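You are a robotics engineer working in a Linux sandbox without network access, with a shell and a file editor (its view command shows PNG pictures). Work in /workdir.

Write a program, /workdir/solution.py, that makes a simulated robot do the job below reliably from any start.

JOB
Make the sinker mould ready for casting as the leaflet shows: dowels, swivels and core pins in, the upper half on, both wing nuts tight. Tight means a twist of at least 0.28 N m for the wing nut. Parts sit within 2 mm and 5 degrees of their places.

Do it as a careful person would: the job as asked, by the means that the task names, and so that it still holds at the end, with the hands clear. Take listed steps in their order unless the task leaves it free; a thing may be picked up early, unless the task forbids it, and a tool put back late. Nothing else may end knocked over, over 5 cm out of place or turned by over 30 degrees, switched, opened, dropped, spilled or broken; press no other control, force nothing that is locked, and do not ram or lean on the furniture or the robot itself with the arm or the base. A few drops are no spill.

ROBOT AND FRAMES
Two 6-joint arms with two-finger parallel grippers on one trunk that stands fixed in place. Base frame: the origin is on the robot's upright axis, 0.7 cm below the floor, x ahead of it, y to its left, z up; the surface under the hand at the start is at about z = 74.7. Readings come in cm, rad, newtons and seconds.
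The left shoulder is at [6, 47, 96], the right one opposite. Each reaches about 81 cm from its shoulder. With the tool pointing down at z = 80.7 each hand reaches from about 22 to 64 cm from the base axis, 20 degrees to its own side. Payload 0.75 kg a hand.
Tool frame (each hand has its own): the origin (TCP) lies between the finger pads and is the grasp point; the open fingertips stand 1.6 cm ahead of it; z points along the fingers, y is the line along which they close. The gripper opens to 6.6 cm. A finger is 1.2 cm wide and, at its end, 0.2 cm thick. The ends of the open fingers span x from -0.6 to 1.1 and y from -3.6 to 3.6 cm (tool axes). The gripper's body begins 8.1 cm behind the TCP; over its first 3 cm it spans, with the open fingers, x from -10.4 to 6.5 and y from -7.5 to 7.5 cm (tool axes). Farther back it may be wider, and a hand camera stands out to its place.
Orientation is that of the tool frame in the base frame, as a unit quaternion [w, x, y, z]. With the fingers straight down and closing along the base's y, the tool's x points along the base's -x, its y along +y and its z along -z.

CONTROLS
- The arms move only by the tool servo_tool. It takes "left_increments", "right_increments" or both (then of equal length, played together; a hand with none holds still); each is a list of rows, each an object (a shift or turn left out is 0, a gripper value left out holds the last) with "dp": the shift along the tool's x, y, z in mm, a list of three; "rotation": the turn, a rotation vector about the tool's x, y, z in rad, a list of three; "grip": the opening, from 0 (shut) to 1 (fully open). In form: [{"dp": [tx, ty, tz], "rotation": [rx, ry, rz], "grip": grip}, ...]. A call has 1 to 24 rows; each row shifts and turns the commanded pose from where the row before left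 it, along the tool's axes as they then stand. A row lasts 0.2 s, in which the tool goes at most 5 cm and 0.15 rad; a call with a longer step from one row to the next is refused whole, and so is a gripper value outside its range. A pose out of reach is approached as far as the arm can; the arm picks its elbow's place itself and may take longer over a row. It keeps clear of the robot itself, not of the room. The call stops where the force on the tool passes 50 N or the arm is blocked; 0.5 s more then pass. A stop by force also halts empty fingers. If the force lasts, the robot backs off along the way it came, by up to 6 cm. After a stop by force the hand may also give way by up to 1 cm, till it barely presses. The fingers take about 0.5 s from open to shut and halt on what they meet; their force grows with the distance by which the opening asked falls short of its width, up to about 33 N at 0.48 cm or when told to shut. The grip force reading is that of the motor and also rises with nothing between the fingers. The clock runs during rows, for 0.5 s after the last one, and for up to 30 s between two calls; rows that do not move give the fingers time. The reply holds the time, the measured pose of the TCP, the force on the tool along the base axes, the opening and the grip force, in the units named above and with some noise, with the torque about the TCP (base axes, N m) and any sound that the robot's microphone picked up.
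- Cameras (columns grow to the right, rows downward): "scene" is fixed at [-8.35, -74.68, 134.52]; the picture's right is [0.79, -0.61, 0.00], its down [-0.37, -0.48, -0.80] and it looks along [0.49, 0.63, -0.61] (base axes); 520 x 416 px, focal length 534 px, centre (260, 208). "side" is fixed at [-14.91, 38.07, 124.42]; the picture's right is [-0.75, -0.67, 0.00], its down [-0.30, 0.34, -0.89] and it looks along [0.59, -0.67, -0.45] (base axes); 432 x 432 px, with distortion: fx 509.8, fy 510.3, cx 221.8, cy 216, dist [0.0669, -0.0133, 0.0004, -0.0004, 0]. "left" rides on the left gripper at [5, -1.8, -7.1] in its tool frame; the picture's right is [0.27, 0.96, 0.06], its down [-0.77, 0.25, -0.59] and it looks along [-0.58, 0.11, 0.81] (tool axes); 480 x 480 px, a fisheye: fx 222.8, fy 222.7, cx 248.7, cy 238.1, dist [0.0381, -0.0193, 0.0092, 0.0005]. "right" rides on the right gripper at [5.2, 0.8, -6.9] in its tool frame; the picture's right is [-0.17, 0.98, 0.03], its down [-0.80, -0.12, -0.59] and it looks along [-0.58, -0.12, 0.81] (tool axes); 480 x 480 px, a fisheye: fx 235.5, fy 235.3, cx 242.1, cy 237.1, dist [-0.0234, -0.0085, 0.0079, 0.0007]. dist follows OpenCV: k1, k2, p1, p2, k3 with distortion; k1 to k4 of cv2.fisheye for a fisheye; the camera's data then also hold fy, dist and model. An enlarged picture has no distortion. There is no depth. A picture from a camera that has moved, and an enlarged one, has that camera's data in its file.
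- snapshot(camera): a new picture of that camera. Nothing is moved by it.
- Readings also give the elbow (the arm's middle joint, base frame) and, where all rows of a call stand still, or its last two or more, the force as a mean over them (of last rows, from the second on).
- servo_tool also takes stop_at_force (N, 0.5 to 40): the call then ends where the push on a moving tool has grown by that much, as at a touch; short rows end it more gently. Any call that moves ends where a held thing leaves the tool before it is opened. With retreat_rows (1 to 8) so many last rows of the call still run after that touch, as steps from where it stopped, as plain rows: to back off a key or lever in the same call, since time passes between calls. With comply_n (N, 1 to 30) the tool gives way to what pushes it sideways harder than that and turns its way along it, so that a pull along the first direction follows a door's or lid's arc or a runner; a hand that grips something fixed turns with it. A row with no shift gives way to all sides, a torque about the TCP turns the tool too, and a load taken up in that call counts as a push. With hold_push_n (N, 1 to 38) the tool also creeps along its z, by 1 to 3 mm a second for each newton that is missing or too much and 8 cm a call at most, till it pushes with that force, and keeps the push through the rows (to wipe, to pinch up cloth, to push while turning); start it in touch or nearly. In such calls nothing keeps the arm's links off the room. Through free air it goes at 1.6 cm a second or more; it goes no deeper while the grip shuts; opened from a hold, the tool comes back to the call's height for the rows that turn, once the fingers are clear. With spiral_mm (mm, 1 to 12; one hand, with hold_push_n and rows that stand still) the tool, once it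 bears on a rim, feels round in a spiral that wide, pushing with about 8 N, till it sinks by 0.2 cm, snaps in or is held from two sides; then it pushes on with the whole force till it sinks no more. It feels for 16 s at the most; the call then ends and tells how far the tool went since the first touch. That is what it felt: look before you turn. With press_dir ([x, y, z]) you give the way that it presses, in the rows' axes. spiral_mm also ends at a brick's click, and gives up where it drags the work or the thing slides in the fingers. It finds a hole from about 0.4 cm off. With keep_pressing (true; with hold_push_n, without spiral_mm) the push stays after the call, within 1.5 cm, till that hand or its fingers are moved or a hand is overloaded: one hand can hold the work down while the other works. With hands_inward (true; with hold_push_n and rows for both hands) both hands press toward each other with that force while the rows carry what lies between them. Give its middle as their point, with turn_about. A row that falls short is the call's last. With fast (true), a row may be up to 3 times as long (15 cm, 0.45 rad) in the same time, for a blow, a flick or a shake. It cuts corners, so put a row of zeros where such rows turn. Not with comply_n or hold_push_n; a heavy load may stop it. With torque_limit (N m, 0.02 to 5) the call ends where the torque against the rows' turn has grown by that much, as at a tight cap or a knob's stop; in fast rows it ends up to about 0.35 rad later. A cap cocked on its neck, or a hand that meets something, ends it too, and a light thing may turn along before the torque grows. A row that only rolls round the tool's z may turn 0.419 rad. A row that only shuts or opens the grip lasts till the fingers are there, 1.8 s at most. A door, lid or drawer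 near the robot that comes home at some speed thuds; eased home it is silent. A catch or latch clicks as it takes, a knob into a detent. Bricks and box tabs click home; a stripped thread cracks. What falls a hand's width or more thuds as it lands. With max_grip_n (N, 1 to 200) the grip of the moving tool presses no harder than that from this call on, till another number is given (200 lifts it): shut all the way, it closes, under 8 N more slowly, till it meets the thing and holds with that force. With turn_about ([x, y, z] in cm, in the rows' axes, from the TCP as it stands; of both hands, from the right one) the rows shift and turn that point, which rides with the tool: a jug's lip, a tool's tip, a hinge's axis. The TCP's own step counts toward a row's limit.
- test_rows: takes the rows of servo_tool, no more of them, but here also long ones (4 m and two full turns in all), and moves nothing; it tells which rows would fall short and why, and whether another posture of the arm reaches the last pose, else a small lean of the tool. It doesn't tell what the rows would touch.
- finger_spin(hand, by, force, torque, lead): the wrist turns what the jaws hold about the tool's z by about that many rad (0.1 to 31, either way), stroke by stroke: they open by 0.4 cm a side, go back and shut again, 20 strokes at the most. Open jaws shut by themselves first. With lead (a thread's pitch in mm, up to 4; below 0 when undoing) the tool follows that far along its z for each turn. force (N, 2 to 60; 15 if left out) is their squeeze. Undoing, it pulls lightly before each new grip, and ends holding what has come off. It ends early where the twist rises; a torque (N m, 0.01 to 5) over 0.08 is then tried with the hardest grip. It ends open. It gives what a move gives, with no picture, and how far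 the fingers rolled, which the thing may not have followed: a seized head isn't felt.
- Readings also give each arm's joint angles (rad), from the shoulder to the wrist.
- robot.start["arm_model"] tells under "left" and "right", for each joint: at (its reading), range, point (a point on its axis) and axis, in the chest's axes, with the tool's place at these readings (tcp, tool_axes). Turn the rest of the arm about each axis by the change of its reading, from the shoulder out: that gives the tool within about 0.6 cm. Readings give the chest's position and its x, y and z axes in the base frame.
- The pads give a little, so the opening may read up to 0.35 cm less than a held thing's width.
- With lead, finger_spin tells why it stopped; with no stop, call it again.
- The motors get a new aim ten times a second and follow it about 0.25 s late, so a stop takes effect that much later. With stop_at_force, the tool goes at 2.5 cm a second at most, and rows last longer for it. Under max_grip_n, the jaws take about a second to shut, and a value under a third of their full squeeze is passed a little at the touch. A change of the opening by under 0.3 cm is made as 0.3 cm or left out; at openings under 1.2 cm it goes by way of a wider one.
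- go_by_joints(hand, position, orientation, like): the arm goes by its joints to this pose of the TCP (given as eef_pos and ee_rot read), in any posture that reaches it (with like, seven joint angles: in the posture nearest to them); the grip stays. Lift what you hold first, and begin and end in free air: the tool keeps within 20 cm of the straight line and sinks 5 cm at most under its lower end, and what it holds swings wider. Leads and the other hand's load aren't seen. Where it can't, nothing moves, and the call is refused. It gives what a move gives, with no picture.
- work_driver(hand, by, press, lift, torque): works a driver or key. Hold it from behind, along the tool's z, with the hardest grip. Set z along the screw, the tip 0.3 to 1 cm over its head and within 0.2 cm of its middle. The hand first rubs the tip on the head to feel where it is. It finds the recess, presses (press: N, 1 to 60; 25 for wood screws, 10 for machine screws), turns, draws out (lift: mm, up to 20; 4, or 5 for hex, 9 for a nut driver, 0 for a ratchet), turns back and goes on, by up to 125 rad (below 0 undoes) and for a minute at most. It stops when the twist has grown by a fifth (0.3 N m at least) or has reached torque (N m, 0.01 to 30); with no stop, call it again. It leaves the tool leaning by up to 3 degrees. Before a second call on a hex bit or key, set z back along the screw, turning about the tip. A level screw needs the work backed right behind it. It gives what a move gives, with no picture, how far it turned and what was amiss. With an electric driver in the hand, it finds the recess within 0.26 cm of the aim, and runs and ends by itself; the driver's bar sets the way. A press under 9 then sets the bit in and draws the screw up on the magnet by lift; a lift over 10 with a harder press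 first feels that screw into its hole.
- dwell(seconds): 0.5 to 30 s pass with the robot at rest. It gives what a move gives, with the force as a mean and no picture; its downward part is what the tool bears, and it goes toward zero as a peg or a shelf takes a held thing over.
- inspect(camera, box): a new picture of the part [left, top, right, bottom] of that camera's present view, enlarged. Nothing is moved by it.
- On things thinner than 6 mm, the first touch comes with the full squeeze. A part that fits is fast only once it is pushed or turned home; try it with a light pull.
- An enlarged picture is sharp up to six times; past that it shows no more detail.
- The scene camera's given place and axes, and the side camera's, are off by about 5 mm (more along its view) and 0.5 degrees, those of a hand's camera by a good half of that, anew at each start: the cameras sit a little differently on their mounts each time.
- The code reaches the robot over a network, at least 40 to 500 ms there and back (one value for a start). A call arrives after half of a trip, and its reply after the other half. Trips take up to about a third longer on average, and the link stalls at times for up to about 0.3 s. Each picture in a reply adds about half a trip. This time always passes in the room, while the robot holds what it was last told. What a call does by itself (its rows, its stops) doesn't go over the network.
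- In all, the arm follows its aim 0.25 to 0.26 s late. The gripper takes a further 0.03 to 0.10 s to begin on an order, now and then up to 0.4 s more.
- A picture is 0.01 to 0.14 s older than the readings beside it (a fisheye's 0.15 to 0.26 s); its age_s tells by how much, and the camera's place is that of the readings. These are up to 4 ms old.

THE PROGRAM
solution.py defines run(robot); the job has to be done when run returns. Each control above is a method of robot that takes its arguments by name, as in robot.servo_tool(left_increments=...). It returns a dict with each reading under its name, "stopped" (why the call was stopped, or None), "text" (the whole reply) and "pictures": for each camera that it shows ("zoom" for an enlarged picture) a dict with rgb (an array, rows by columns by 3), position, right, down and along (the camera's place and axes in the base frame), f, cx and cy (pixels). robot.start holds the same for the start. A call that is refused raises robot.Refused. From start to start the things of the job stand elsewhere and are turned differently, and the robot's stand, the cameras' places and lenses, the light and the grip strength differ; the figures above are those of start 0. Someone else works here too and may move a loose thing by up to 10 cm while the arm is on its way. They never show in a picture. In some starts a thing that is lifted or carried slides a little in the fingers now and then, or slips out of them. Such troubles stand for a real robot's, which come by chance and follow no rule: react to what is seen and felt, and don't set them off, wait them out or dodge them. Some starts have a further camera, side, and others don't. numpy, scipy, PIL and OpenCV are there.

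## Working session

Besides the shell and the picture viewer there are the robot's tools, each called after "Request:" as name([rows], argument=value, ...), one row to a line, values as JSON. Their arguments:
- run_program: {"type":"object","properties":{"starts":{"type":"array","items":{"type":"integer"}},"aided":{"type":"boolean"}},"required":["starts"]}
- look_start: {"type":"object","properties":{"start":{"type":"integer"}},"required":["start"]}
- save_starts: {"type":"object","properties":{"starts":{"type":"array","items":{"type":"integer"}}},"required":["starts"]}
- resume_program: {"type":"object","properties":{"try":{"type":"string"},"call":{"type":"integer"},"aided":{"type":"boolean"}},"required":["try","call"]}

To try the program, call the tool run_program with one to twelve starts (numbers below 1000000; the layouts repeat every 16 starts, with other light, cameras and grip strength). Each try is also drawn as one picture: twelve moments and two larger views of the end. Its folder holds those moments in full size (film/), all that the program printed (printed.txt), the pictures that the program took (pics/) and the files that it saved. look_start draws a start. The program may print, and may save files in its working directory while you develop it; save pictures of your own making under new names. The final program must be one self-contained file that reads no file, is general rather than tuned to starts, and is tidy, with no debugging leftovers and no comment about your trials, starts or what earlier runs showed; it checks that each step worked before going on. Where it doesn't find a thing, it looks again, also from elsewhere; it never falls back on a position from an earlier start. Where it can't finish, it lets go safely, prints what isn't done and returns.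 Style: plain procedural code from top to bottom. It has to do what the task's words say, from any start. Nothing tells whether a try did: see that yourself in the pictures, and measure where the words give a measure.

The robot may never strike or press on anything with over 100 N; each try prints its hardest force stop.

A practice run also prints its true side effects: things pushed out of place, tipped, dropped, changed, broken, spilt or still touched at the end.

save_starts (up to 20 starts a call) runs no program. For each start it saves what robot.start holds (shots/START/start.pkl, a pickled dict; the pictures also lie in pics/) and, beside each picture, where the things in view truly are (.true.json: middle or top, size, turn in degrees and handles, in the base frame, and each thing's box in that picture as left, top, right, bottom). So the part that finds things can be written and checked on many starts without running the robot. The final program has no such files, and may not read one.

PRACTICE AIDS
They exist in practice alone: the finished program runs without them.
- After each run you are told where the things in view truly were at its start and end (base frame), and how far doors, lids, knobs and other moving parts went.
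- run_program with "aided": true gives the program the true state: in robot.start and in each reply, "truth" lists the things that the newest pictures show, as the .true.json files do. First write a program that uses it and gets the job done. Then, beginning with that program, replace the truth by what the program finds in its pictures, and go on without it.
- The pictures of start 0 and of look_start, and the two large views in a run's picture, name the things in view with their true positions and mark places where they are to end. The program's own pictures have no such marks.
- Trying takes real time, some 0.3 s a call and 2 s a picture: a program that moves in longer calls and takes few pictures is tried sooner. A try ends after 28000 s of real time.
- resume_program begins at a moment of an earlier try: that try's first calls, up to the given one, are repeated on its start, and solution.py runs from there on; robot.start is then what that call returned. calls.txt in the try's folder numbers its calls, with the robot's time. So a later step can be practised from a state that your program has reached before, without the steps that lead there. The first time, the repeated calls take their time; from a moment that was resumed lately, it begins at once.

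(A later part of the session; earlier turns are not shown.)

```bash
cd /workdir && cat src/l_main.py src/k_put.py
```

```text
# ---------------------------------------------------------------- the job

# For each kind: how high over its seat it is brought, how it is put in, and how it is finished and checked.
STEPS = {'dowel': (3.6, put_dowel, drive_home), 'swivel': (2.6, lay_in, sits), 'core pin': (3, lay_in, sits),
         'upper half': (6, put_lid, closed), 'wing nut': (2, put_nut, tighten)}


def seat_under(part):
    """The empty seat at which a part is, if any."""
    return next((seat for seat in empty_seats(part.kind)
                 if norm(offset(seat, part.pose)[:2]) < .9 and offset(seat, part.pose)[2] < 3), None)


def put_back(arm):
    """Put the held part down where it came from; or where it is, if it is nearly down or on the studs."""
    part, here = arm.held, held_pose(arm)[:3, 3]
    if here[2] < floor(here) + part.kind.rests[0][2, 3] + (STUD_TOP if part.kind is world.lid else 1.3):
        let_go(arm, 1)
    else:
        convey(arm, raised(part.pose, 3))
        set_down(arm, part.pose)


def recover():
    """After a mishap: take off any push, put back what is still held and get the hands clear."""
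    for arm in world.arms:
        if arm.held and gap_now(arm) > .05:
            with suppress(Trouble):
                ease(arm)
                put_back(arm)
        if arm.held:
            arm.held.pose = held_pose(arm)
            if seat_under(arm.held) is None:
                forget(arm.held)
        arm.held, arm.tare = None, 0.
        if tool_now(arm)[2, 3] < 8:
            with suppress(Trouble):
                ease(arm)
                set_jaws(arm, gap_now(arm) + 1)
                lift(arm, 4)


def bring(part, seat, aside=False):
    """Take a part to its seat, or one leg of the way there."""
    kind, leg = part.kind, plan(part, seat, aside)
    arm, goal = leg.arm, raised(leg.end @ inv(leg.hold), -kind.drop * leg.final)
    height, put, _ = STEPS[kind.name] if leg.final else (3, set_down, None)
    grasp(part, leg)
    if kind is world.lid:
        heave(arm, draw_in(arm, part, part.pose)[1], way_over(arm, raised(goal, height))[0, 2, 3] + 1)
    else:
        lift(arm, 3)
    check_hold(arm)
    convey(arm, raised(goal, height))
    check_hold(arm)
    put(arm, mould_here(arm) @ goal if leg.final and kind is not world.lid else goal)


def hemmed_in(kind):
    """A part for a later step that would be hard to take once this kind is in place."""
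    others = [part for part in world.parts if part.seat is None and part.kind is not kind and norm(part.pose[:2, 3]) < 25]
    now = [taking(part, part.pose)[0].min() for part in others]
    real = world.parts
    world.parts = [part for part in real if part.kind is not kind] + [SimpleNamespace(kind=kind, pose=seat) for seat in kind.seats]
    later = [taking(part, part.pose)[0].min() for part in others]
    world.parts = real
    return next((part for part, before, after in zip(others, now, later) if after > before + 2), None)


def advance(kind):
    """Do the next thing toward having all parts of this kind in place."""
    survey(world.last_seen, True)
    if not loose(kind):
        raise Stuck(f'no loose {kind.name} is to be seen')
    for part in loose(kind):
        seat = seat_under(part)
        if seat is not None and STEPS[kind.name][2](arms_for(seat[:3, 3])[0], part, seat):
            part.seat, part.pose = seat, part.pose if kind is world.nut else seat
            return
    for inner in (world.swivel, world.pin) if kind is world.lid else ():
        for part in world.parts:
            part.seat = None if part.kind is inner else part.seat
        fill(inner)
    hemmed = hemmed_in(kind)
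    if hemmed:
        bring(hemmed, hemmed.kind.seats[0], aside=True)
    else:
        bring(*pair_up(kind))


def fill(kind):
    """Put all parts of one kind in place."""
    for _ in range(10 + 6 * len(kind.seats)):
        if not empty_seats(kind):
            return
        checkpoint(kind.name[:3])  #DEV
        try:
            advance(kind)
        except (Trouble, world.robot.Refused) as trouble:
            print('TROUBLE', trouble)  #DEV
            recover()
    raise Stuck(f'not every {kind.name} is in place')


def prepare():
    find_mould()
    for arm in sorted(world.arms, key=lambda arm: norm(tool_now(arm)[:3, 3])):
        calibrate(arm)
    make_kinds()
    find_leaflet()
    world.last_seen = np.array([6., -6, 0])
    checkpoint('cal')  #DEV
    survey(world.last_seen, False)


def run(robot):
    begin(robot)
    try:
        prepare()
        for kind in world.kinds:
            fill(kind)
        print('The mould is ready for casting.')
    except (Trouble, Stuck, robot.Refused) as trouble:
        print('Not done:', trouble)
    for arm in world.arms * 2:
        arm.opening = JAW
        with suppress(Trouble, robot.Refused):
            park(arm)
# ---------------------------------------------------------------- putting each kind of part in its place

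def leaning(arm, point, tip, bend):
    """A pose for `tip` at this point, with the tool leaning outward just enough to leave the elbow bent."""
    away = outward(arm, point)
    for tilt in np.radians(np.arange(4, 50, 2)):
        pose = frame(point) @ spin(2, np.arctan2(away[1], away[0])) @ spin(1, np.pi - tilt)
        if solve(arm, raised(pose, 2) @ inv(tip))[2] > bend and solve(arm, pose @ inv(tip))[1] < 1.85 - bend:
            break
    return pose


def at_height(goal, pose):
    return raised(goal, pose[2, 3] - goal[2, 3])


def feel_in(arm, goal, end, depth, force):
    """Sink the held part's `end` into a hole or onto a stud, to this depth or force.  Where it lands on the rim, lift
    it and try a little aside."""
    for aside in np.r_[np.zeros((2, 3)), ring(np.zeros(3), .13)[::4], ring(np.zeros(3), .22)[1::3]]:
        aim, focus = frame(aside) @ goal, arm.focus @ end
        glide(arm, raised(aim, .6) @ inv(focus))
        settle(arm, raised(aim, .3), .07, .2, .02, .1, focus)
        glide(arm, raised(aim, -.1) @ inv(focus), .4)
        for height in (-.15, -.45):
            settle(arm, raised(aim, height), .07, .12, .03, .1, focus, 4)
        for push in range(4, force + 4, 3):
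            sunk = goal[2, 3] - (tool_now(arm) @ focus)[2, 3]
            if sunk > depth or push > force or bearing(arm) > (force if sunk > .15 else 13):
                break
            press(arm, raised(aim, -sunk - .1), push, focus)
        if sunk > .24:
            return
        ease(arm)
        lift(arm, 2.2)
        check_hold(arm)
    raise Trouble(f'the {arm.held.kind.name} does not go in')


def push_down(arm, top):
    """Push a dowel down with the shut fingertips until it sinks no more, unless they slide off it."""
    tip = frame([.5, 0, TIP])
    aim = leaning(arm, top, tip, .82)
    arm.opening = 0
    travel(arm, solve(arm, raised(aim, 1.5) @ inv(tip)))
    glide(arm, raised(aim, .6) @ inv(tip))
    settle(arm, raised(aim, .5), .09, .25, .03, .1, tip)
    glide(arm, raised(aim, -.1) @ inv(tip), .4)
    force = 8
    for _ in range(12):
        before = tool_now(arm) @ tip
        now = press(arm, raised(at_height(aim, before), -.05), force, tip)
        if norm(offset(now, aim)[:2]) > .5 or not 1.1 < now[2, 3] < top[2] + .6:
            break
        if bearing(arm) > 27:
            firm = bearing(arm) > 35
            if sway(arm, 7, tip) or firm and (tool_now(arm) @ tip)[2, 3] > before[2, 3] - .05:
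                break
        force = min(force + np.clip(.5 * (38 - bearing(arm)), -2, 12 if force < 28 else 3), 46)
    ease(arm)
    lift(arm, 3)


def put_dowel(arm, goal):
    """Start a dowel in its hole with the fingers round it."""
    feel_in(arm, goal, frame(-UP * 1.5 * world.size * np.sign(goal[2, 2])), .9, 20)
    ease(arm)
    let_go(arm, 1)


def dowel_top(arm, hole, slants):
    """Look from above and from the side where the top of a dowel stands over its hole; None if none shows."""
    views, half = [side_view(arm, grid([-1, 1], [-1, 1], [0, 3]) + hole, slanted) for slanted in slants], 1.5 * world.size * UP
    first, _ = spot(views[0], dowel_top_outline, [frame(hole + .5 * UP)], .55, .05, [.2, .2, .01, .01, .01, .01])
    tops = [cast(views[0], apply(first, half), height) for height in np.arange(1.4, 3, .15)]
    pose, share = max((fit(views, dowel_top_outline, frame(top, np.cross(UP, unit(top - hole))) @ frame(-half),
                           [.1, .1, .3, .04, .04, .01]) for top in tops), key=lambda found: found[1])
    print(' top', apply(pose, half) - hole, round(share, 2), (apply(pose, half)[2] - DOWEL_TOP * world.size).round(2), tru(SimpleNamespace(kind=world.dowel), pose, views[1]))  #DEV
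    return apply(pose, half) if share > .45 else None


def drive_home(arm, part, seat):
    """Push a dowel that stands in its hole until it is seen to be home."""
    for attempt in range(5):
        tops = (dowel_top(arm, seat[:3, 3], slants) for slants in ((.1, .8), (.25, .65), (0, .5)))
        top = next((top for top in tops if top is not None), None)
        if top is None:
            forget(part)
            break
        if attempt and top[2] < DOWEL_TOP * world.size + .08 + .02 * attempt:
            return True
        push_down(arm, top)
    raise Trouble('the dowel is not home')


def lay_in(arm, goal):
    """Lay a swivel or a core pin into its groove, as deep as the fingers may go.  A swivel has to be right over the
    groove, or it rolls off its edge.  A pin comes down with its handle well in front of the mould."""
    front = np.array([0, -1., 0]) * (arm.held.kind is world.pin)
    ahead, aim, boxes = frame(.33 * front) @ goal, frame(.09 * front) @ goal, obstacles(arm, arm.held)

    def fits(height, wider):
        fingers = hand(gap_now(arm) + wider, (0, .5, 1, 2, 3), 3)
        return distances(apply(raised(aim, height) @ inv(arm.focus), fingers), boxes).min() > .03

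    for _ in range(4):
        drop = next((height for height in np.arange(0, .56, .04) if fits(height, .2)), .56)
        wider = next((wider for wider in (1.4, 1.2, 1, .85) if fits(drop + .04, wider)), .7)
        carry(arm, raised(ahead, 1.1))
        settle(arm, raised(ahead, .85), .07, .15, .02, .012, arm.focus)
        carry(arm, raised(ahead, .6 * drop + .1), .4)
        if settle(arm, raised(aim, .02 + drop), (.06, .045) if front.any() else (.028, .06), .08, .03, .015, arm.focus):
            print(' release', offset(goal, held_pose(arm)), drop, wider)  #DEV
            return let_go(arm, wider)
        ease(arm)
        lift(arm, 2.5)
        check_hold(arm)
    raise Trouble(f'the {arm.held.kind.name} does not go into its groove')


def sits(arm, part, seat):
    """Look whether a swivel or a core pin sits in its groove, a pin with its handle clear of where the upper half comes
    down.  One that is not to be seen near it is forgotten."""
    kind = part.kind
    part.pose = min(part.pose @ kind.turns, key=lambda pose: norm(rotvec(pose)))
    if not pinpoint(arm, part):
        forget(part)
        raise Trouble(f'the {kind.name} is not in its groove')
    error = offset(seat, part.pose) * [1, 1, .6, 1, .6 * (kind is world.swivel), 1]
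    print(' sits', kind.name, offset(seat, part.pose))  #DEV
    aside = abs(corners(kind, part.pose) - corners(kind, seat))[:, 0].max()
    return aside < .22 and norm(error[:3]) < .16 and norm(error[3:]) < .08 and (kind is world.swivel or error[1] < .035)


def put_lid(arm, goal):
    """Lower the upper half over studs and dowels.  Where it comes to rest on them, rub it to and fro until it drops."""
    top = STUD_TOP * world.size
    arm.tare += bearing(arm)
    carry(arm, raised(goal, top + .8))
    check_hold(arm)
    settle(arm, raised(goal, top + .3), .07, .25, .008, .005, arm.focus, 8)
    rubs = 0
    for _ in range(30):
        height = held_pose(arm)[2, 3]
        carry(arm, raised(goal, height - .5), .3)
        print('  down', offset(goal, held_pose(arm)), F(arm))  #DEV
        if bearing(arm) > 3.5 and held_pose(arm)[2, 3] > height - .25:
            height = held_pose(arm)[2, 3]
            if height < .25 or height < .8 and rubs > 8:
                break
            stroke = apply(spin(2, np.pi / 2 * rubs + np.pi / 4 * (rubs // 2)), [.3 + .02 * rubs, 0, 0])
            rub(arm, frame(np.outer([1, -1, 1, -1, 0], stroke)) @ raised(goal, height), 3, arm.focus)
            check_hold(arm)
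            rubs += 1
    ease(arm)
    let_go(arm, 1.5)


def closed(arm, part, seat):
    """Look whether the upper half is down on the lower one."""
    go_look(arm, UP, 26, .6)
    part.pose, share = fit([look(arm, corners(world.lid, seat, 1))], lid_outline, part.pose, [.1, .1, .3, .05, .05, .02])
    print(' lid', offset(seat, part.pose), round(share, 2))  #DEV
    if share < .6 or part.pose[2, 3] > .2:
        raise Trouble('the upper half is not down')
    return True


def put_nut(arm, goal):
    """Set a wing nut on its stud and start it on the thread."""
    feel_in(arm, goal, np.eye(4), .45, 8)
    turn = at_height(goal, held_pose(arm)) @ spin(2, -np.linspace(0, 2 * FIRST_TURN, 17))
    efforts = effort(arm, arm.held, raised(turn, .4) @ inv(arm.focus), np.full(17, gap_now(arm) + .6))
    rub(arm, turn[:max(8, np.minimum.accumulate(efforts < 2).sum())], 2, arm.focus, 1)
    ease(arm)
    let_go(arm, 1)


def see_nut(arm, part, stud):
    """Look how a wing nut stands on its stud."""
    place = [*stud[:2], part.pose[2, 3]]
    view = look(arm, grid([-2.2, 2.2], [-2.2, 2.2], [-.5, 2.3]) + place)
    pose, share = spot(view, nut_outline, frame(place) @ headings(180, 6), .4, .08, [.06, .06, .3, .01, .01, .2])
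    print(' nut', pose[:3, 3] - [*stud[:2], 0], round(np.degrees(yaw_of(pose))), round(share, 2))  #DEV
    if share > .45:
        part.pose = frame([*stud[:2], max((pose[2, 3] + place[2]) / 2, LID * world.size)], UP * yaw_of(pose))
    return share > .45


def twist_now(arm, stud):
    """The torque with which the hand turns about this stud, clockwise from above."""
    force, moment = (arm.base[:3, :3] @ world.reply[arm.hand + name] for name in ('_wrist_force', '_moment'))
    return (moment + np.cross(tool_now(arm)[:3, 3] - stud, force) / 100)[2]


def tighten(arm, part, seat):
    """Run a wing nut down, half a turn a stroke, with the jaws loosely astride its wings, so that the tool may lean.
    Tells whether it came tight, rather than spinning on top of the thread."""
    stud, hub = seat[:3, 3], frame([0, 0, TIP - .4])
    aim = leaning(arm, stud + UP, hub, .65)

    def posture(height):
        joints = solve(arm, raised(aim, part.pose[2, 3] + 1.1 * world.size + height - aim[2, 3]) @ inv(hub))
        return np.r_[joints[:5], joints_now(arm)[5]]

    make_way(arm)
    arm.opening = 2.15 * world.size
    travel(arm, posture(2.6), 1)
    for stroke in range(30):
        if not see_nut(arm, part, stud):
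            roll(arm, -np.sign(arm.sign * joints_now(arm)[5]))
            if not see_nut(arm, part, stud):
                forget(part)
                raise Trouble('the wing nut is not on its stud')
        if stroke > 6 and part.pose[2, 3] > stud[2] - .6:
            return False
        wing, angle = tool_now(arm)[:3, :3].T @ part.pose[:3, 0], arm.sign * joints_now(arm)[5]
        start = (angle + np.arctan2(wing[1], wing[0]) + 2.9) % np.pi - 2.9
        roll(arm, start - angle)
        follow(arm, np.array([posture(1.3), posture(0)]), 1)
        settle(arm, tool_at(arm, posture(0)) @ hub, .25, .22, .05, .2, hub, 5)
        resists = roll(arm, 2.9 - start, torque_limit=.2) or twist_now(arm, stud) > .2
        print('  rolled', round(start, 2), joints_now(arm)[5], offset(tool_at(arm, posture(0)) @ hub, tool_now(arm) @ hub)[:3], F(arm), gap_now(arm))  #DEV
        while resists and twist_now(arm, stud) < TIGHT and arm.sign * arm.aim[5] < 2.85:
            roll(arm, .15, .05)
            print('  twist', joints_now(arm)[5], offset(tool_at(arm, posture(0)) @ hub, tool_now(arm) @ hub)[:3], F(arm), round(twist_now(arm, stud), 2), gap_now(arm))  #DEV
        tight = twist_now(arm, stud) >= TIGHT
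        if roll(arm, -.7):
            roll(arm, -.2)
        follow(arm, np.array([posture(1.3), posture(2.6)]), 1.5, 1)
        if tight and part.pose[2, 3] < LID * world.size + .25:
            return True
        part.pose[2, 3] -= .06
    raise Trouble('the wing nut does not come tight')
```

```bash
cd /workdir && cat src/a_head.py src/i_plan.py src/j_hands.py
```

```text
"""Make the sinker mould ready for casting.

Lengths are in cm and poses are 4 x 4 matrices.  The working frame is that of the lower mould half, which is screwed
to the bench: origin in the middle of its top face, x along it, y to its back, z up.  Both arms calibrate themselves
by looking at it.  Shapes are given at their nominal size; world.size is the measured factor on all of them.
"""
from contextlib import suppress
from types import SimpleNamespace

import cv2
import numpy as np
from scipy.optimize import least_squares, linear_sum_assignment
from scipy.spatial.transform import Rotation

BENCH, PLATE, STUD_TOP, LID = -2.76, -2.2, 3.13, 1.8    # nominal heights of bench, base plate, studs and upper half
CLUTTER = 1.5                                           # how high other things on the bench are taken to be
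DOWEL_TOP = 1.6                                         # nominal height of a dowel that is home
JAW, TIP = 6.6, 1.6                                     # widest opening; the fingertips' place along the tool
FIRST_TURN, TIGHT = 1., .55                             # rad that start a wing nut on its thread; N m that it is given
RELAY = 1.3                                             # effort of putting a part down and taking it anew
UP = np.array([0., 0., 1.])

world = SimpleNamespace()
inv = np.linalg.inv
norm = np.linalg.norm


class Trouble(Exception):
    """A step did not work out, and may be tried again."""


class Stuck(Exception):
    """The job cannot go on."""


# ---------------------------------------------------------------- poses

def rot(vector):
    return Rotation.from_rotvec(vector).as_matrix()


def rotvec(matrix):
    return Rotation.from_matrix(matrix[..., :3, :3]).as_rotvec()


def frame(place=(0, 0, 0), turn=(0, 0, 0)):
    """Pose (or poses) from a place and a rotation vector."""
    place, turn = np.broadcast_arrays(np.asarray(place, float), np.asarray(turn, float))
    pose = np.zeros(place.shape[:-1] + (4, 4))
    pose[..., :3, :3], pose[..., :3, 3], pose[..., 3, 3] = rot(turn.copy()), place, 1
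    return pose


def spin(axis, angle):
    """Turn (or turns) about the x, y or z axis."""
    return frame(turn=np.multiply.outer(angle, np.eye(3)[axis]))


def raised(pose, height):
    return frame(UP * height) @ pose


def apply(pose, points):
    return np.asarray(points) @ pose[:3, :3].T + pose[:3, 3]


def unit(vector):
    return vector / (norm(vector, axis=-1, keepdims=True) + 1e-12)


def yaw_of(pose):
    return np.arctan2(pose[1, 0], pose[0, 0])


def offset(pose, goal):
    """Shift and turn, in outer axes, that take a pose to the goal."""
    return np.r_[goal[:3, 3] - pose[:3, 3], rotvec(goal[:3, :3] @ pose[:3, :3].T)]


def nudged(pose, change):
    out = frame(turn=change[3:]) @ pose
    out[:3, 3] = pose[:3, 3] + change[:3]
    return out


def grid(*axes):
    return np.stack(np.meshgrid(*axes, indexing='ij'), -1).reshape(-1, len(axes)).astype(float)


# ---------------------------------------------------------------- choosing arm, grip and way

def obstacles(arm, but, bench=True):
    """Boxes round the bench, the lower half with its three round hollows, and all parts but one."""
    fixed = [([-11.6, -5.8, -9], [11.6, 3.2, PLATE]), ([-9.8, -2.8, -9], [9.8, 2.8, -.9]),
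             ([-9.8, -2.8, -9], [9.8, -.9, 0]), ([-9.8, 1.15, -9], [9.8, 2.8, 0])]
    fixed += [([-99, -99, -9], [99, 99, BENCH])] * bench
    for end in (-1, 1):
        fixed += [([2.9 * end - 1.85, -2.8, -9], [2.9 * end + 1.85, 2.8, 0]),
                  ([8.32 * end - 1.48, -2.8, -9], [8.32 * end + 1.48, 2.8, 0]),
                  ([2.9 * end - .49, -5.4, -9], [2.9 * end + .49, -3.8, -.74]),
                  ([8.5 * end - .38, -.38, -9], [8.5 * end + .38, .38, STUD_TOP])]
    return (walls(arm) + [box(np.eye(4), *np.multiply(ends, world.size)) for ends in fixed]
            + [own for part in world.parts if part is not but for own in boxes_of(part)])


def effort(arm, part, poses, openings):
    """How awkward each tool pose at this part is; infinite where it is out of reach or the hand does not fit."""
    costs, good = np.full(len(poses), np.inf), (poses[:, 2, 2] < -.4) & (abs(poses[:, 2, 1]) < .36)
    if good.any():
        good[good] = np.minimum(leeway(solve(arm, poses[good])), leeway(solve(arm, raised(poses[good], 4)))) > 0
    if good.any():
        poses, boxes = poses[good], obstacles(arm, part)
        joints, body = solve(arm, raised(poses, 2)), distances(swept(poses, BODY), boxes).min(1)
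        fingers = np.hstack([swept(poses @ frame(np.outer(np.minimum(openings[good], JAW), [0, side / 2, 0])),
                                   finger(0, side, (0, .5, 1, 1.5, 2.1, 2.8, 3.6, 4.5, 6), 3)) for side in (-1, 1)])
        near = [other for other in boxes if distances(poses[0, :3, 3], [other]) < 7]
        overlap = np.maximum(-.04 - distances(fingers, near).min(1), 0)
        costs[good] = (4 * np.maximum(1.05 - joints[:, 2], 0) ** 2 + 40 * np.maximum(joints[:, 1] - 1.03, 0) ** 2
                       + .3 * np.maximum(abs(joints[:, 5]) - 2.3, 0) + 12 * poses[:, 2, 1] ** 2
                       + sum(1.5 * (norm(poses - failed, axis=(1, 2)) < .8) for failed in world.failed)
                       + 2 * np.maximum(.6 - distances(fingers + .7 * UP, near).min(1), 0) ** 2 + np.maximum(1 - body, 0)
                       + 8 * (overlap > 0) + 20 * overlap + np.where((overlap < .25) & (body > .16), 0, np.inf))
    return costs


def stations(arm, part, poses, holds, openings, twist=0.):
    """For each hold, the effort and the tool pose of the easiest way to have the part at one of these poses, with
    room to turn it on by `twist`."""
    tools, later = (((np.array(poses)[:, None] @ spin(2, angle) @ part.kind.turns)[:, :, None] @ holds).reshape(-1, 4, 4)
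                    for angle in (0, twist))
    openings = np.resize(openings, len(tools))
    costs = effort(arm, part, tools, openings)
    if twist:
        costs = np.maximum(costs, effort(arm, part, later, openings))
        costs[abs(solve(arm, later) - solve(arm, tools)).max(1) > 2.5] = np.inf
    best = costs.reshape(-1, len(holds)).argmin(0) * len(holds) + np.arange(len(holds))
    return costs[best], tools[best]


def bulk(kind):
    """Points all through the box round a part."""
    points = np.vstack(kind.solids)
    return grid(*(np.linspace(low, high, 2 + int(high - low)) for low, high in zip(points.min(0), points.max(0))))


def draw_in(arm, part, pose):
    """The upper half is too heavy to lift far from the shoulder.  Gives the effort of first drawing it nearer over
    the bench, and the best direction for that."""
    away = outward(arm, pose[:3, 3])
    excess = norm(away) - 54 / world.size
    if part.kind is not world.lid or excess < -4:
        return 0., -unit(away)
    options = []
    for angle in np.radians([0, -20, 20, -40, 40, -55, 55]):
        way, length = apply(spin(2, angle), -unit(away)), (excess + 4) / np.cos(angle)
        points = apply(pose, bulk(part.kind) + .3 * UP) + np.linspace(.2, 1, 5)[:, None, None] * length * way
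        room = distances(points, obstacles(arm, part, bench=False)).min()
        options.append((.15 * length + min(length / 4, 1) * (np.clip(1.2 - room, 0, 1.2) + 3 * (room < 0)), way))
    return min(options, key=lambda option: option[0])


def free_poses(part):
    """Poses on bare spots of the bench, where a part can be put down to be taken anew.  A fallen wing nut may be set
    on the edge of its foot, from where it rights itself."""
    kind, room, poses = part.kind, bare_bench(part), []
    spots = grid(np.arange(-12, 13, 2), np.arange(-12, 13, 2), [0])
    rests = kind.rests[:1]
    if abs(part.pose[2, 2]) < .7:
        rests = rests + kind.fallen[:1] + [raised(spin(0, .5), .42 * world.size)] * (kind is world.nut)
    taken = [box(np.eye(4), [-12.5, -7, -9], [12.5, 99, 9]), *obstacles(world.arms[0], part, bench=False)]
    for wanted in apply(world.base, [[30, 0, 0], [31, 11, 0], [31, -11, 0], [36, 22, 0], [36, -22, 0]]):
        for rest in (headings(360, 30)[:, None] @ rests).reshape(-1, 4, 4):
            options = frame(spots + [*wanted[:2], BENCH * world.size]) @ rest
            points = swept(options, bulk(kind))
            cells = np.clip(points * 4 + 240.5, 0, 480).astype(int)
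            clear = np.minimum(room[cells[..., 0], cells[..., 1]], distances(points, taken)).min(1)
            best = np.argmax(8 * np.minimum(clear, 2.8) - norm(spots, axis=1))
            if clear[best] > 1.4:
                poses.append(options[best])
    return poses


def reaching(part, pose, grips):
    """Efforts and tool poses, by arm and grip, for having a part that lies at this pose."""
    return map(np.array, zip(*(stations(arm, part, [pose], grips, part.kind.openings) for arm in world.arms)))


def taking(part, pose):
    """Efforts and tool poses, by arm and grip, for lifting a part from this pose."""
    costs, tools = reaching(part, pose, part.kind.grips)
    return costs + part.kind.costs + [[draw_in(arm, part, pose)[0]] for arm in world.arms], tools


def seating(part, seat):
    """Efforts and tool poses, by arm and grip, for having a part at its seat.  A poor grip is not exact enough for that."""
    kind = part.kind
    poses, twist = (seat @ headings(180, 15), -FIRST_TURN) if kind is world.nut else ([raised(seat, kind.drop)], 0.)
    costs, tools = map(np.array, zip(*(stations(arm, part, poses, kind.holds, kind.widths + .5, twist) for arm in world.arms)))
    return costs + 4 * np.maximum(kind.costs - 1.7, 0), tools


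def plan(part, seat, aside=False):
    """The first leg of the easiest way to the seat, which may lead over bare spots where the part is taken anew."""
    kind = part.kind
    lifting, starts = taking(part, part.pose)
    ahead, ends = (column[None] for column in seating(part, seat))
    if lifting.min() < np.inf and (aside or (lifting + ahead).min() > lifting.min() + RELAY):
        spots = free_poses(part) or [part.pose]
        putting, tools = map(np.array, zip(*(reaching(part, pose, kind.holds) for pose in spots)))
        again = np.array([taking(part, pose)[0] for pose in spots])
        final, ends = ahead, np.r_[ends, tools]
        for _ in range(2):
            ahead = np.r_[final, putting + RELAY + (again + ahead.min(0)).min((1, 2))[:, None, None]]
        ahead[0] += np.inf if aside else 0
    totals = lifting + ahead
    if totals.min() == np.inf:
        forget(part)
        raise Trouble(f'no hand can bring the {kind.name} to its place')
    end, side, grip = np.unravel_index(totals.argmin(), totals.shape)
    print('PLAN', kind.name, world.arms[side].hand, totals.min().round(2), 'final' if end == 0 else 'relay', kind.widths[grip].round(2), solve(world.arms[side], starts[side, grip]).round(2), solve(world.arms[side], ends[end, side, grip]).round(2), ends[end, side, grip][:2, 3].round(1))  #DEV
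    return SimpleNamespace(arm=world.arms[side], hold=kind.holds[grip], width=kind.widths[grip], opening=kind.openings[grip],
                           start=starts[side, grip], end=ends[end, side, grip], final=end == 0)


def loose(kind):
    return [part for part in world.parts if part.kind is kind and part.seat is None]


def empty_seats(kind):
    return [seat for seat in kind.seats if not any(part.seat is seat for part in world.parts)]


def pair_up(kind):
    """The loose part and the empty seat to do next, such that the others are left easy too.  A part that lies on the
    mould comes first."""
    parts, seats = [part for part in loose(kind) if floor(part.pose[:3, 3]) > BENCH * world.size] or loose(kind), empty_seats(kind)
    at_seats = [seating(parts[0], seat)[0] for seat in seats]
    costs = np.minimum([[(lifting + cost).min() for cost in at_seats]
                        for lifting in (taking(part, part.pose)[0] for part in parts)], 4)
    costs += np.minimum(np.min(at_seats, axis=(1, 2)), 9) / 100
    row, column = min(zip(*linear_sum_assignment(costs)), key=lambda pair: costs[pair])
    return parts[row], seats[column]


# ---------------------------------------------------------------- taking a part and carrying it

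def backed(tool, distance):
    """The tool pose drawn back upward, in the plane of its pads."""
    return frame(unit(UP - tool[:3, 1] * tool[2, 1]) * distance) @ tool


def lift(arm, height):
    goal = backed(tool_now(arm), height)
    for _ in range(3):
        if tool_now(arm)[2, 3] < goal[2, 3] - .3 * height:
            glide(arm, goal, .8, 1)


def heave(arm, way, height):
    """Raise the upper half until the tool is this high.  The stretched arm can hold and lower it but not lift it, so it
    is drawn nearer until it comes up."""
    start = tool_now(arm)[2, 3]
    arm.tare = -5 * world.size ** 3
    for attempt in range(14):
        arm.lead = np.array([0, -.024, -.008, 0, 0, 0])
        glide(arm, frame(.8 * UP + 1.5 * min(attempt, 1) * way) @ tool_now(arm), rest=1, may_stall=True)
        print('  heave', tool_now(arm)[2, 3] - start, height - start, arm.aim - joints_now(arm))  #DEV
        if tool_now(arm)[2, 3] > start + (1.3 if attempt else .7):
            away = outward(arm, tool_now(arm)[:3, 3])
            high = frame(-np.clip(norm(away) / 2 - 20, 0, 4) * unit(away)) @ tool_now(arm)
            high[2, 3] = height
            glide(arm, high, rest=1, may_stall=True)
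            if tool_now(arm)[2, 3] > .3 * start + .7 * height:
                return
    glide(arm, raised(tool_now(arm), start - tool_now(arm)[2, 3]), .5)
    raise Trouble('the upper half does not come up')


def approach(part, leg):
    """Bring the open hand over a part and look at it twice on the way; where something would hide it from there, look
    from above beforehand.  Gives the tool pose for the grip."""
    arm, kind, relation = leg.arm, part.kind, inv(part.pose) @ leg.start
    sight = np.linspace(part.pose[:3, 3], (backed(leg.start, 2.4) @ arm.mount)[:3, 3], 30)[4:]
    hidden = distances(sight, obstacles(arm, part, bench=False)).min() < 0 and go_look(arm, part.pose[:3, 3], 20, .2)
    if not hidden:
        make_way(arm)
        arm.opening = JAW
        travel(arm, solve(arm, backed(leg.start, 5)), 2)
    if still_there(arm, part, kind.detail, 1.5, 84, .45):
        if norm(offset(leg.start, part.pose @ relation)[3:]) > .2:
            raise Trouble(f'the {kind.name} has turned')
        if hidden:
            travel(arm, solve(arm, backed(leg.start, 5)))
        glide(arm, backed(part.pose @ relation, 2.4), rest=4)
        if hidden or still_there(arm, part, kind.detail, .6, 4, .35):
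            return part.pose @ relation
    forget(part)
    raise Trouble(f'the {kind.name} is not where it was')


def grasp(part, leg):
    """Shut the fingers on a part."""
    arm, kind, tool = leg.arm, part.kind, approach(part, leg)
    set_jaws(arm, leg.opening)
    settle(arm, backed(tool, 2.2), .15, .5, .03, .03, tries=6)
    glide(arm, backed(tool, .1), 1, 3)
    settle(arm, tool, .09, .08, tries=8)
    error = inv(tool) @ tool_now(arm)
    if norm(error[:3, 3]) < .5:
        set_jaws(arm, 0)
    print(' gripped', gap_now(arm), round(leg.width, 2), error[:3, 3], offset(tool, tool_now(arm)))  #DEV
    if arm.opening or not max(.05, leg.width - .4) < gap_now(arm) < leg.width + .3:
        world.failed.append(leg.start)
        raise Trouble(f'the fingers missed the {kind.name}')
    arm.held, arm.focus = part, inv(leg.hold @ frame(error[:3, 3] * [1, 0, 1], rotvec(error) * [0, 1, 0]))
    part.pose = tool @ inv(leg.hold)


def unhidden(arm, focus):
    """The outline of the held part, less what is behind the fingers."""
    def outline(eye):
        edge = arm.held.kind.detail(eye)
        rays = edge[:, None, :3] + unit(eye - edge[:, None, :3]) * np.arange(.1, 6, .15)[:, None]
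        x, y, z = np.moveaxis(apply(focus, rays * world.size), -1, 0)
        depth, thick = TIP - z, abs(y) - gap_now(arm) / 2
        hidden = ((depth > 0) & (abs(x - .35 + .13 * depth) < .52 + .33 * depth)
                  & (thick > .08) & (thick < .2 + .47 * depth)).any(1)
        return edge[:1] if hidden.all() else edge[~hidden]
    outline.__name__ = arm.held.kind.detail.__name__  #DEV
    return outline


def hold_in(view, arm, tool):
    """How a picture shows the part in the fingers, and how surely; it may have slid down in them or turned."""
    changes = grid([0, .25, .5, .8, -.2], [0, -.25, .25], [0, -.15, .15, -.3, .3], [0, -.15, .15, -.3, .3])
    changes = changes[(changes != 0).sum(1) < 3] * [1, 1, *[.2 if arm.held.kind is world.lid else 1] * 2]
    doubts = (changes != 0) @ [.05, .08, .08, .1] + abs(changes) @ [.1, 0, .2, .2] + .03 * (changes[:, 0] < 0)
    best, counts = (0., arm.focus), []
    for index in np.argsort(doubts):
        if best[0] < .94 - doubts[index]:
            down, aside, tilt, yaw = changes[index]
            guess = raised(tool @ nudged(arm.focus, np.array([aside, 0, 0, 0, tilt, yaw])), -down)
            outline = unhidden(arm, inv(tool) @ guess)
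            pose, share = fit([view], outline, guess, [.08, .06, .06, .03, .06, .04], axes=tool)
            counts.append(in_view(view, trace(view, outline, pose)[1]).sum() + 1)
            if not index: world.share0 = share  #DEV
            best = max(best, (share * counts[-1] / counts[0] - doubts[index], inv(tool) @ pose), key=lambda option: option[0])
    return best


def check_hold(arm):
    """Look how the part sits in the fingers."""
    kind = arm.held.kind
    if gap_now(arm) < .05:
        raise Trouble(f'the {kind.name} has slipped out')
    view = look(arm, corners(kind, held_pose(arm), .6), past_fingers=False)
    world.robot.note(guess=view.n, pose=held_pose(arm))  #DEV
    share, focus = hold_in(view, arm, tool_now(arm))
    print(' held', offset(arm.focus, focus), round(world.share0, 2), round(share, 2), gap_now(arm), 'w', offset(held_pose(arm), tool_now(arm) @ focus)[:3], tru(arm.held, tool_now(arm) @ focus, view))  #DEV
    world.robot.note(fit=view.n, outline=kind.detail.__name__, pose=tool_now(arm) @ focus, share=share + 1)  #DEV
    if share < .36:
        raise Trouble(f'the {kind.name} sits badly in the fingers')
    arm.focus = focus


def carry(arm, pose, pace=1.5):
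    glide(arm, pose @ inv(arm.focus), pace, 3)


def way_over(arm, pose):
    """Tool poses that take the held part to this pose, no higher than need be over what is on the bench.  For the
    heavy upper half, no stretch of the way is uphill."""
    heavy, heights = arm.held.kind is world.lid, np.arange(20, -5, -.5)
    poses = tool_at(arm, np.linspace(joints_now(arm), solve(arm, pose @ inv(arm.focus)), 33))
    points = swept(poses, np.r_[hand(gap_now(arm), (0, 1.5, 3, 6)), apply(arm.focus, bulk(arm.held.kind))[::1 + heavy]])
    boxes = obstacles(arm, arm.held) + [box(np.eye(4), [-99, -99, -9], [99, 99, (BENCH + CLUTTER) * world.size])]
    room = distances(points[:, None] + (heights - poses[:, 2, 3:])[..., None, None] * UP, boxes).min(2)
    needed = heights[np.argmax(room < 1.2 + 1.3 * heavy, axis=1)] + .5
    needed[[0, -1]] = poses[[0, -1], 2, 3]
    apart = norm(poses[:, None, :2, 3] - poses[:, :2, 3], axis=2)
    needed = (needed - .6 * np.maximum(apart - 1.5, 0)).max(1)
    poses[:, 2, 3] = np.maximum.accumulate(needed[::-1])[::-1] if heavy else needed
    return np.r_[poses, [pose @ inv(arm.focus)]]


def convey(arm, pose):
    way = np.clip(solve(arm, way_over(arm, pose)), JOINT_LOW - .1, JOINT_HIGH + .05)
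    print(' convey', tool_at(arm, way)[::3, 2, 3].round(1))  #DEV
    arm.aim, arm.lead = arm.aim - arm.lead, np.zeros(6)
    if follow(arm, way, 2, 3):
        raise Trouble(f'the {arm.held.kind.name} has met something')


def let_go(arm, wider):
    arm.held.pose, arm.held, arm.tare = held_pose(arm), None, 0.
    set_jaws(arm, gap_now(arm) + wider)
    lift(arm, 3.5)


def set_down(arm, pose):
    """Lower the held part onto the bench."""
    part = arm.held
    carry(arm, raised(pose, .6))
    carry(arm, raised(pose, -.05), .3)
    settle(arm, raised(pose, -.03), .5, .08, .04, .1, arm.focus, 5)
    let_go(arm, 1.2)
    part.pose = frame(offset(pose, part.pose)[:3] * [1, 1, 0]) @ pose
    if .7 < pose[2, 2] < .99:
        forget(part)
```

```bash
cd /workdir && cat src/b_arm.py src/g_kinds.py
```

```text
# ---------------------------------------------------------------- arms

STIFFNESS = np.array([45, 280, 250, 130, 130, 10])      # N m per rad
JOINT_LOW = np.array([-2.9, -1.7, .52, -1.5, .35, -2.92])
JOINT_HIGH = np.array([2.9, 1.2, 2.6, 1.5, 2.12, 2.92])


def read_pose(reply, hand):
    pose = frame(reply[hand + '_eef_pos'])
    pose[:3, :3] = Rotation.from_quat(np.roll(reply[hand + '_ee_rot'], -1)).as_matrix()
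    return pose


def camera_pose(picture):
    pose = frame(picture['position'])
    pose[:3, :3] = rot(rotvec(np.array([picture['right'], picture['down'], picture['along']]).T))
    return pose


def make_arm(start, hand):
    model, lens = start['arm_model'][hand], start['pictures'][hand]
    shoulder, elbow, wrist = np.array(model['point'])[[1, 3, 5]]
    outward = np.cross(model['axis'][1], UP)
    arm = SimpleNamespace(
        hand=hand, sign=np.sign(model['axis'][0][2]), shoulder=shoulder + start['chest position'],
        links=(norm(elbow - shoulder), norm(wrist - elbow), norm(model['tcp'] - wrist)),
        crank=np.arctan2((elbow - shoulder) @ outward, (elbow - shoulder)[2]) - model['at'][1],
        lens=lens, mount=inv(read_pose(start, hand)) @ camera_pose(lens),
        zero=np.zeros(6), base=np.eye(4), mount_error=np.eye(4), sightings=[], heading=np.zeros(6), opening=JAW,
        lead=np.zeros(6), tare=0., held=None, focus=np.eye(4))
    arm.aim = joints_for(arm, read_pose(start, hand))
    return arm


def forward(arm, joints):
    """Tool pose (or poses) in the robot's base frame."""
    q = np.moveaxis(joints, -1, 0)
    upper, fore, tool = (frame(UP * length) for length in arm.links)
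    return (frame(arm.shoulder) @ spin(2, arm.sign * q[0]) @ spin(1, q[1] + arm.crank) @ upper
            @ spin(1, q[2] - arm.crank) @ fore @ spin(2, arm.sign * q[3]) @ spin(1, q[4])
            @ spin(2, arm.sign * q[5]) @ tool)


def joints_for(arm, pose):
    """Joint angles for a tool pose (or poses) in the base frame; the arm is straight where it is too short."""
    upper, fore, tool = arm.links
    wrist = pose[..., :3, 3] - tool * pose[..., :3, 2] - arm.shoulder
    swing = np.arctan2(wrist[..., 1], wrist[..., 0])
    bend = np.arccos(np.clip(((wrist ** 2).sum(-1) - upper ** 2 - fore ** 2) / (2 * upper * fore), -1, 1))
    lean = (np.arctan2(norm(wrist[..., :2], axis=-1), wrist[..., 2])
            - np.arctan2(fore * np.sin(bend), upper + fore * np.cos(bend)))
    rest = spin(1, -lean - bend) @ spin(2, -swing) @ pose
    return np.stack([arm.sign * swing, lean - arm.crank, bend + arm.crank,
                     arm.sign * np.arctan2(rest[..., 1, 2], rest[..., 0, 2]), np.arccos(np.clip(rest[..., 2, 2], -1, 1)),
                     arm.sign * np.arctan2(rest[..., 2, 1], -rest[..., 2, 0])], -1)


def tool_at(arm, joints):
    """True tool pose at these joint readings."""
    return arm.base @ forward(arm, joints + arm.zero)


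def solve(arm, pose):
    """Joint readings at which the tool truly has this pose."""
    return joints_for(arm, inv(arm.base) @ pose) - arm.zero


def leeway(joints):
    """How far the joints are from their limits; below zero is out of reach."""
    return np.minimum(joints - JOINT_LOW, JOINT_HIGH - joints).min(-1)


def joints_now(arm):
    return np.delete(world.reply[arm.hand + '_joint angles'], 2)


def correction(arm):
    """Takes poses as the robot reads them to true ones."""
    return tool_at(arm, joints_now(arm)) @ inv(forward(arm, joints_now(arm)))


def tool_now(arm):
    return correction(arm) @ read_pose(world.reply, arm.hand)


def held_pose(arm):
    return tool_now(arm) @ arm.focus


def gap_now(arm):
    return world.reply[arm.hand + '_finger_gap']


def bearing(arm):
    """The upward force on the tool."""
    return world.reply[arm.hand + '_wrist_force'][2] - arm.tare


def outward(arm, point):
    """The level vector from the shoulder to a point."""
    return (point - apply(arm.base, arm.shoulder)) * [1, 1, 0]


def slack(arm):
    """Half the band, in rad, in which friction holds each joint; that of the shoulder grows with the reach."""
    return np.array([1.5, .25 * norm(outward(arm, tool_now(arm)[:3, 3])), 5.2, 2.3, 2.5, 2]) / 1000


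def jacobian(arm, focus):
    joints = joints_now(arm)
    here = tool_at(arm, joints) @ focus
    return np.array([offset(here, there) for there in tool_at(arm, joints + 1e-4 * np.eye(6)) @ focus]).T / 1e-4


def play(arm, aims, may_stall=False, **options):
    """Command one set of joint angles a row.  Tells whether the robot stopped short in a harmless way."""
    path = np.vstack([arm.aim, aims])
    lengths = norm(np.diff(forward(arm, path)[:, :3, 3], axis=0), axis=1)
    aims = np.vstack([np.linspace(a, b, 2 + int(length / 4.6))[1:] for a, b, length in zip(path, aims, lengths)])
    for first in range(0, len(aims), 24):
        path = np.vstack([arm.aim, aims[first:first + 24]])
        poses = forward(arm, path)
        rows = [{'dp': (step[:3, 3] * 10).tolist(), 'rotation': rotvec(step).tolist(), 'grip': arm.opening / JAW}
                for step in inv(poses[:-1]) @ poses[1:]]
        world.reply = world.robot.servo_tool(**{arm.hand + '_increments': rows}, **options)
        arm.aim, reason = path[-1], world.reply['stopped'] or ''
        if reason or 'out of reach' in world.reply['text']: print('STOP', reason, [l for l in world.reply['text'].split('\n') if 'reach' in l])  #DEV
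        if reason:
            arm.aim, arm.heading, arm.lead = joints_now(arm), np.zeros(6), np.zeros(6)
            if ('blocked' in reason or 'limit' in reason) and not may_stall or 'left the tool' in reason and arm.held:
                raise Trouble(reason)
            return True
    return False


def follow(arm, way, pace=3.5, rest=0, **options):
    """Move the joints through the readings in `way`, with a soft start and end.  A joint is commanded ahead by its
    friction while it is to move, and to the middle of its friction band while it is to stand.  What it trails by
    beyond that is noted whenever the tool is in free air."""
    way = np.vstack([joints_now(arm), way])
    fine = np.vstack([way[0]] + [np.linspace(a, b, 9)[1:] for a, b in zip(way, way[1:])])
    poses = forward(arm, fine + arm.lead)
    steps = inv(poses[:-1]) @ poses[1:]
    rows = np.r_[0, np.cumsum(np.maximum(norm(steps[:, :3, 3], axis=1) / pace, norm(rotvec(steps), axis=1) / .1))]
    speed = np.r_[.4, np.ones(int(rows[-1] + .2)), .4] if rows[-1] > .4 else np.ones(1)
    marks = np.cumsum(speed) / speed.sum() * rows[-1]
    joints = np.array([np.interp(marks, rows, column) for column in fine.T]).T
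    headings = np.clip(np.diff(joints, axis=0, prepend=way[:1]) / 1e-3, -1, 1)
    aims, arm.heading = joints + arm.lead + headings * slack(arm), headings[-1]
    stopped = play(arm, np.r_[aims, aims[[-1] * rest]], **options)
    if abs(bearing(arm)) < 3.5 or tool_now(arm)[2, 3] > 8:
        arm.lead = arm.aim - joints_now(arm) - arm.heading * slack(arm)
    return stopped


def glide(arm, goal, pace=1.5, rest=0, **options):
    """Move the tool in a straight line, as far as the joints go."""
    here = tool_now(arm)
    way = np.array([solve(arm, nudged(here, offset(here, goal) * part)) for part in np.linspace(0, 1, 7)])
    return follow(arm, np.clip(way[1:] + joints_now(arm) - way[0], JOINT_LOW - .07, JOINT_HIGH + .05), pace, rest, **options)


def nudge(arm, error, allowed, focus):
    """Work off a small error of the pose with the wrist, and with no more of the sticky big joints than needed."""
    slope, wanted, weights = jacobian(arm, focus) / allowed[:, None], error / allowed, np.array([8, 8, 1, 1, 1, 1])
    for free in sorted(grid(*[[0, 1]] * 3, *[[1]] * 3), key=sum):
        change = np.linalg.lstsq(slope * free * weights[:, None], wanted * weights, rcond=1e-9)[0]
        if abs(wanted - slope @ change).max() < .9:
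            break
    follow(arm, np.maximum(joints_now(arm) + .7 * change, JOINT_LOW - .1), rest=4)


def settle(arm, goal, across, height, tilt=.02, yaw=.02, focus=np.eye(4), tries=14):
    """Correct the pose of `focus`, a frame that rides with the tool, until it is this near the goal; `across` may be
    given for x and y apart.  A tool that bears on something goes no lower."""
    allowed = np.r_[across * np.ones(2), height, tilt, tilt, yaw]
    for attempt in range(tries):
        error = offset(tool_now(arm) @ focus, goal)
        if bearing(arm) > 7:
            error[2] = max(error[2], .08 * (bearing(arm) - 7))
        print('   settle', error[:3], np.degrees(error[3:]).round(1), bearing(arm))  #DEV
        if max(norm((error / allowed)[:2]), *abs(error / allowed)) < 1 + .05 * attempt:
            return True
        if bearing(arm) > 4 and -height < error[2] < 0:
            error[2] = .03
        nudge(arm, error, allowed, focus)
    return False


def give(arm, force, focus):
    """How far the joints have to be commanded on for `focus` to push with this force (or forces)."""
    return force @ jacobian(arm, focus)[:3] / 100 / STIFFNESS


def press(arm, goal, force, focus):
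    """Aim `focus` at the goal and press it straight down.  Gives its pose; the push stays on."""
    joints = joints_now(arm) + solve(arm, goal @ inv(focus)) - solve(arm, tool_now(arm)) + arm.lead
    extra = give(arm, -force * UP, focus)
    aim = np.minimum(joints + extra + np.clip(extra, -slack(arm), slack(arm)), JOINT_HIGH + arm.lead + .015)
    play(arm, np.linspace(arm.aim, aim, 4 + int(abs(force - bearing(arm)) / 3))[1:], may_stall=True)
    print('   press', force, offset(goal, tool_now(arm) @ focus)[:3], (tool_now(arm) @ focus)[2, 3].round(3), world.reply[arm.hand + '_wrist_force'])  #DEV
    return tool_now(arm) @ focus


def sway(arm, force, focus):
    """Add a level push to and fro to the one that is on, so that what is pressed does not wedge."""
    pushes = np.outer(force * np.sin(np.linspace(0, 2 * np.pi, 25)[1:]), unit(outward(arm, tool_now(arm)[:3, 3])))
    print('   sway', (tool_now(arm) @ focus)[:3, 3], world.reply[arm.hand + '_wrist_force'])  #DEV
    return play(arm, arm.aim + give(arm, pushes, focus), may_stall=True)


def ease(arm):
    """Take off any push."""
    arm.heading = np.zeros(6)
    play(arm, np.linspace(arm.aim, joints_now(arm) + arm.lead, 5)[1:])


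def rub(arm, goals, force, focus, pace=.12):
    """Take `focus` through these poses while it presses down."""
    way = joints_now(arm) + solve(arm, goals @ inv(focus)) - solve(arm, tool_now(arm))
    follow(arm, np.minimum(way + give(arm, -force * UP, focus), JOINT_HIGH), pace)
    print('   rub', offset(goals[-1], tool_now(arm) @ focus), (tool_now(arm) @ focus)[2, 3].round(3), world.reply[arm.hand + '_wrist_force'])  #DEV


def roll(arm, angle, pace=.4, **options):
    """Turn the tool about its z, with the last joint alone."""
    parts = np.linspace(0, 1, 2 + int(abs(angle) / pace))[1:]
    return play(arm, arm.aim + np.outer(parts, [0, 0, 0, 0, 0, arm.sign * angle]), **options)


def set_jaws(arm, opening):
    arm.opening = float(np.clip(opening, 0, JAW))
    play(arm, arm.aim[None])


# ---------------------------------------------------------------- the parts, their seats and the ways to hold them

TILTS = np.radians(np.arange(-48, 49, 6))


def grips(width, opening, low, high, cost=0., places=((0, 0),), yaws=(0,), lying=np.eye(4), swings=(0,)):
    """Ways to pinch a part from above at these places, with the tool turned by these yaws and tilted about its
    closing line.  The fingertips reach down to `low`, and the part of the pads under `high` is centred on the place.
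    The tool may come askew by `swings`, as the shutting pads turn the part.  Each way has the tool's pose on the part
    before and after shutting, the width, the opening and a cost."""
    pad, found = finger(0, 0, np.linspace(0, 2, 21), 6), []
    for tilt in TILTS:
        points = apply(spin(1, np.pi + tilt), pad)
        lift = low * world.size - points[:, 2].min()
        tool = frame([-points[points[:, 2] + lift < high * world.size, 0].mean(), 0, lift]) @ spin(1, np.pi + tilt)
        for x, y in places:
            for yaw, swing in np.radians(grid(yaws, swings)):
                before, after = lying @ frame([x * world.size, y * world.size, 0]) @ spin(2, [yaw + swing, yaw]) @ tool
                found.append((before, after, width * world.size, min(opening * world.size, JAW), cost + tilt ** 2))
    return found


def headings(span, step):
    return spin(2, np.radians(np.arange(0, span, step)))


def make_kind(name, outline, solids, ways, turns, rests, leans, seats, fallen=(), drop=0., sure=.56, cell=.08,
              colour=None, detail=None):
    """`turns` map the part onto itself, `rests` and `fallen` are the ways it lies on a level top, and `leans` the
    angles about its x and y by which it may lie askew.  The hand has to fit with the part `drop` above its seat.  A
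    part is taken to be there if the share `sure` of its outline shows."""
    def sized(pose):
        return frame(pose[:3, 3] * world.size, rotvec(pose))
    before, after, widths, openings, costs = map(np.array, zip(*ways))
    return SimpleNamespace(name=name, outline=outline, solids=[solid * world.size for solid in solids], grips=before,
                           holds=after, widths=widths, openings=openings, costs=costs, turns=turns, drop=drop * world.size,
                           sure=sure, cell=cell, colour=colour, detail=detail or outline, leans=frame(turn=grid(*leans, [0])),
                           rests=[sized(rest) for rest in rests], fallen=[sized(rest) for rest in fallen],
                           seats=[sized(frame(seat)) for seat in seats])


def make_kinds():
    same, half, steps, askew = np.eye(4), spin(2, np.pi), headings(360, 15), [0, -.3, .3]
    world.dowel = make_kind(
        'dowel', dowel_outline, DOWEL,
        grips(.78, 1.8, .3, 1.3) + grips(.78, 1.8, -.28, .1, 1, [(.8, 0)], lying=spin(1, -np.pi / 2)),
        np.r_[steps, spin(0, np.pi) @ steps], [frame(UP * 1.5)], ([0], askew + [-.6, .6]), [[-7.3, 1.9, 0], [7.3, 1.9, 0]],
        raised(headings(180, 10) @ spin(1, np.pi / 2), .39), drop=.5, sure=.66, colour=[-1, 0, 0],
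        detail=dowel_close_outline)
    world.swivel = make_kind(
        'swivel', swivel_outline, BARREL + [grid([-.63, .63], [-2.2, 2.2], [-.1, .1])],
        grips(4.39, 5.1, -.33, .1) + grips(.87, 1.9, -.33, .1, .3, yaws=[90]) + grips(.87, 1.7, .03, .2, 3, yaws=[90])
        + grips(1.27, 2, -.33, .1, 2, [(0, 1.56)], [55, 72, 90, 108, 125])
        + grips(.87, 2.8, -.33, .1, 3, yaws=[90], swings=[-36, -18, 18, 36]),
        np.array([same, half, spin(0, np.pi), spin(1, np.pi)]), raised(headings(180, 7.5), .435),
        (askew, askew + [-.75, .75]), [[x, -1.9, 0] for x in (0, -5.8, 5.8)], drop=.38)
    world.pin = make_kind(
        'core pin', pin_outline, PIN,
        grips(1.4, 2.4, -.5, .1, yaws=[-90, 90]) + grips(1.4, 2, -.22, .1, .6, [(0, 0), (0, -1), (0, 1)], [-90, 90])
        + grips(.3, .8, -.35, .1, 3, [(0, 2.8)], [-90, 90]) + grips(1.4, 3.4, -.5, .1, 3, yaws=[-90, 90], swings=[-36, -18, 18, 36]),
        spin(1, np.radians([0, -7, 7, -14, 14, -20, 20])), raised(headings(360, 5), .7),
        (askew + [-.15, .15], [0]), [[x, -4.39, 0] for x in (-2.9, 2.9)], colour=[1, -1, 0], detail=pin_ends_outline)
    world.lid = make_kind(
        'upper half', lid_outline, [grid([-9.8, 9.8], [-2.8, 2.8], [0, LID])],
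        [way for x in (0, -1, 1, -2, 2) for way in grips(5.6, 8, .45, LID, .8 * abs(x), [(x, 0)], [0, 180])],
        same[None], headings(360, 4), (askew, [0, -.1, .1]), [[0, 0, 0]], sure=.8, cell=.2)
    world.nut = make_kind(
        'wing nut', nut_outline, NUT,
        grips(1.65, 2.6, .15, .6) + grips(1.47, 2.2, .62, .9, .8) + grips(3.76, 4.7, 1, 1.9, .6, yaws=[90])
        + grips(1.65, 3.3, .15, .6, 2, yaws=[-40, -22, 22, 40]) + grips(.34, 1.3, 1.1, 1.8, 2.5, [(1.4, 0)], [0, 180])
        + grips(.34, 1.8, 1.2, 1.8, 3, [(1.4, 0)], [0, 180], swings=[-40, -22, 22, 40])
        + grips(3.76, 4.7, -.3, .1, 3, [(0, -1.45)], [-90, 90], spin(0, -np.pi / 2)),
        np.array([same, half]), headings(180, 7.5), (askew, askew), [[x, 0, STUD_TOP] for x in (-8.5, 8.5)],
        np.r_[raised(headings(360, 10) @ spin(0, 1.73), .84), raised(headings(360, 10) @ spin(0, 2.04), 1.06)])
    world.kinds = [world.dowel, world.swivel, world.pin, world.lid, world.nut]
```

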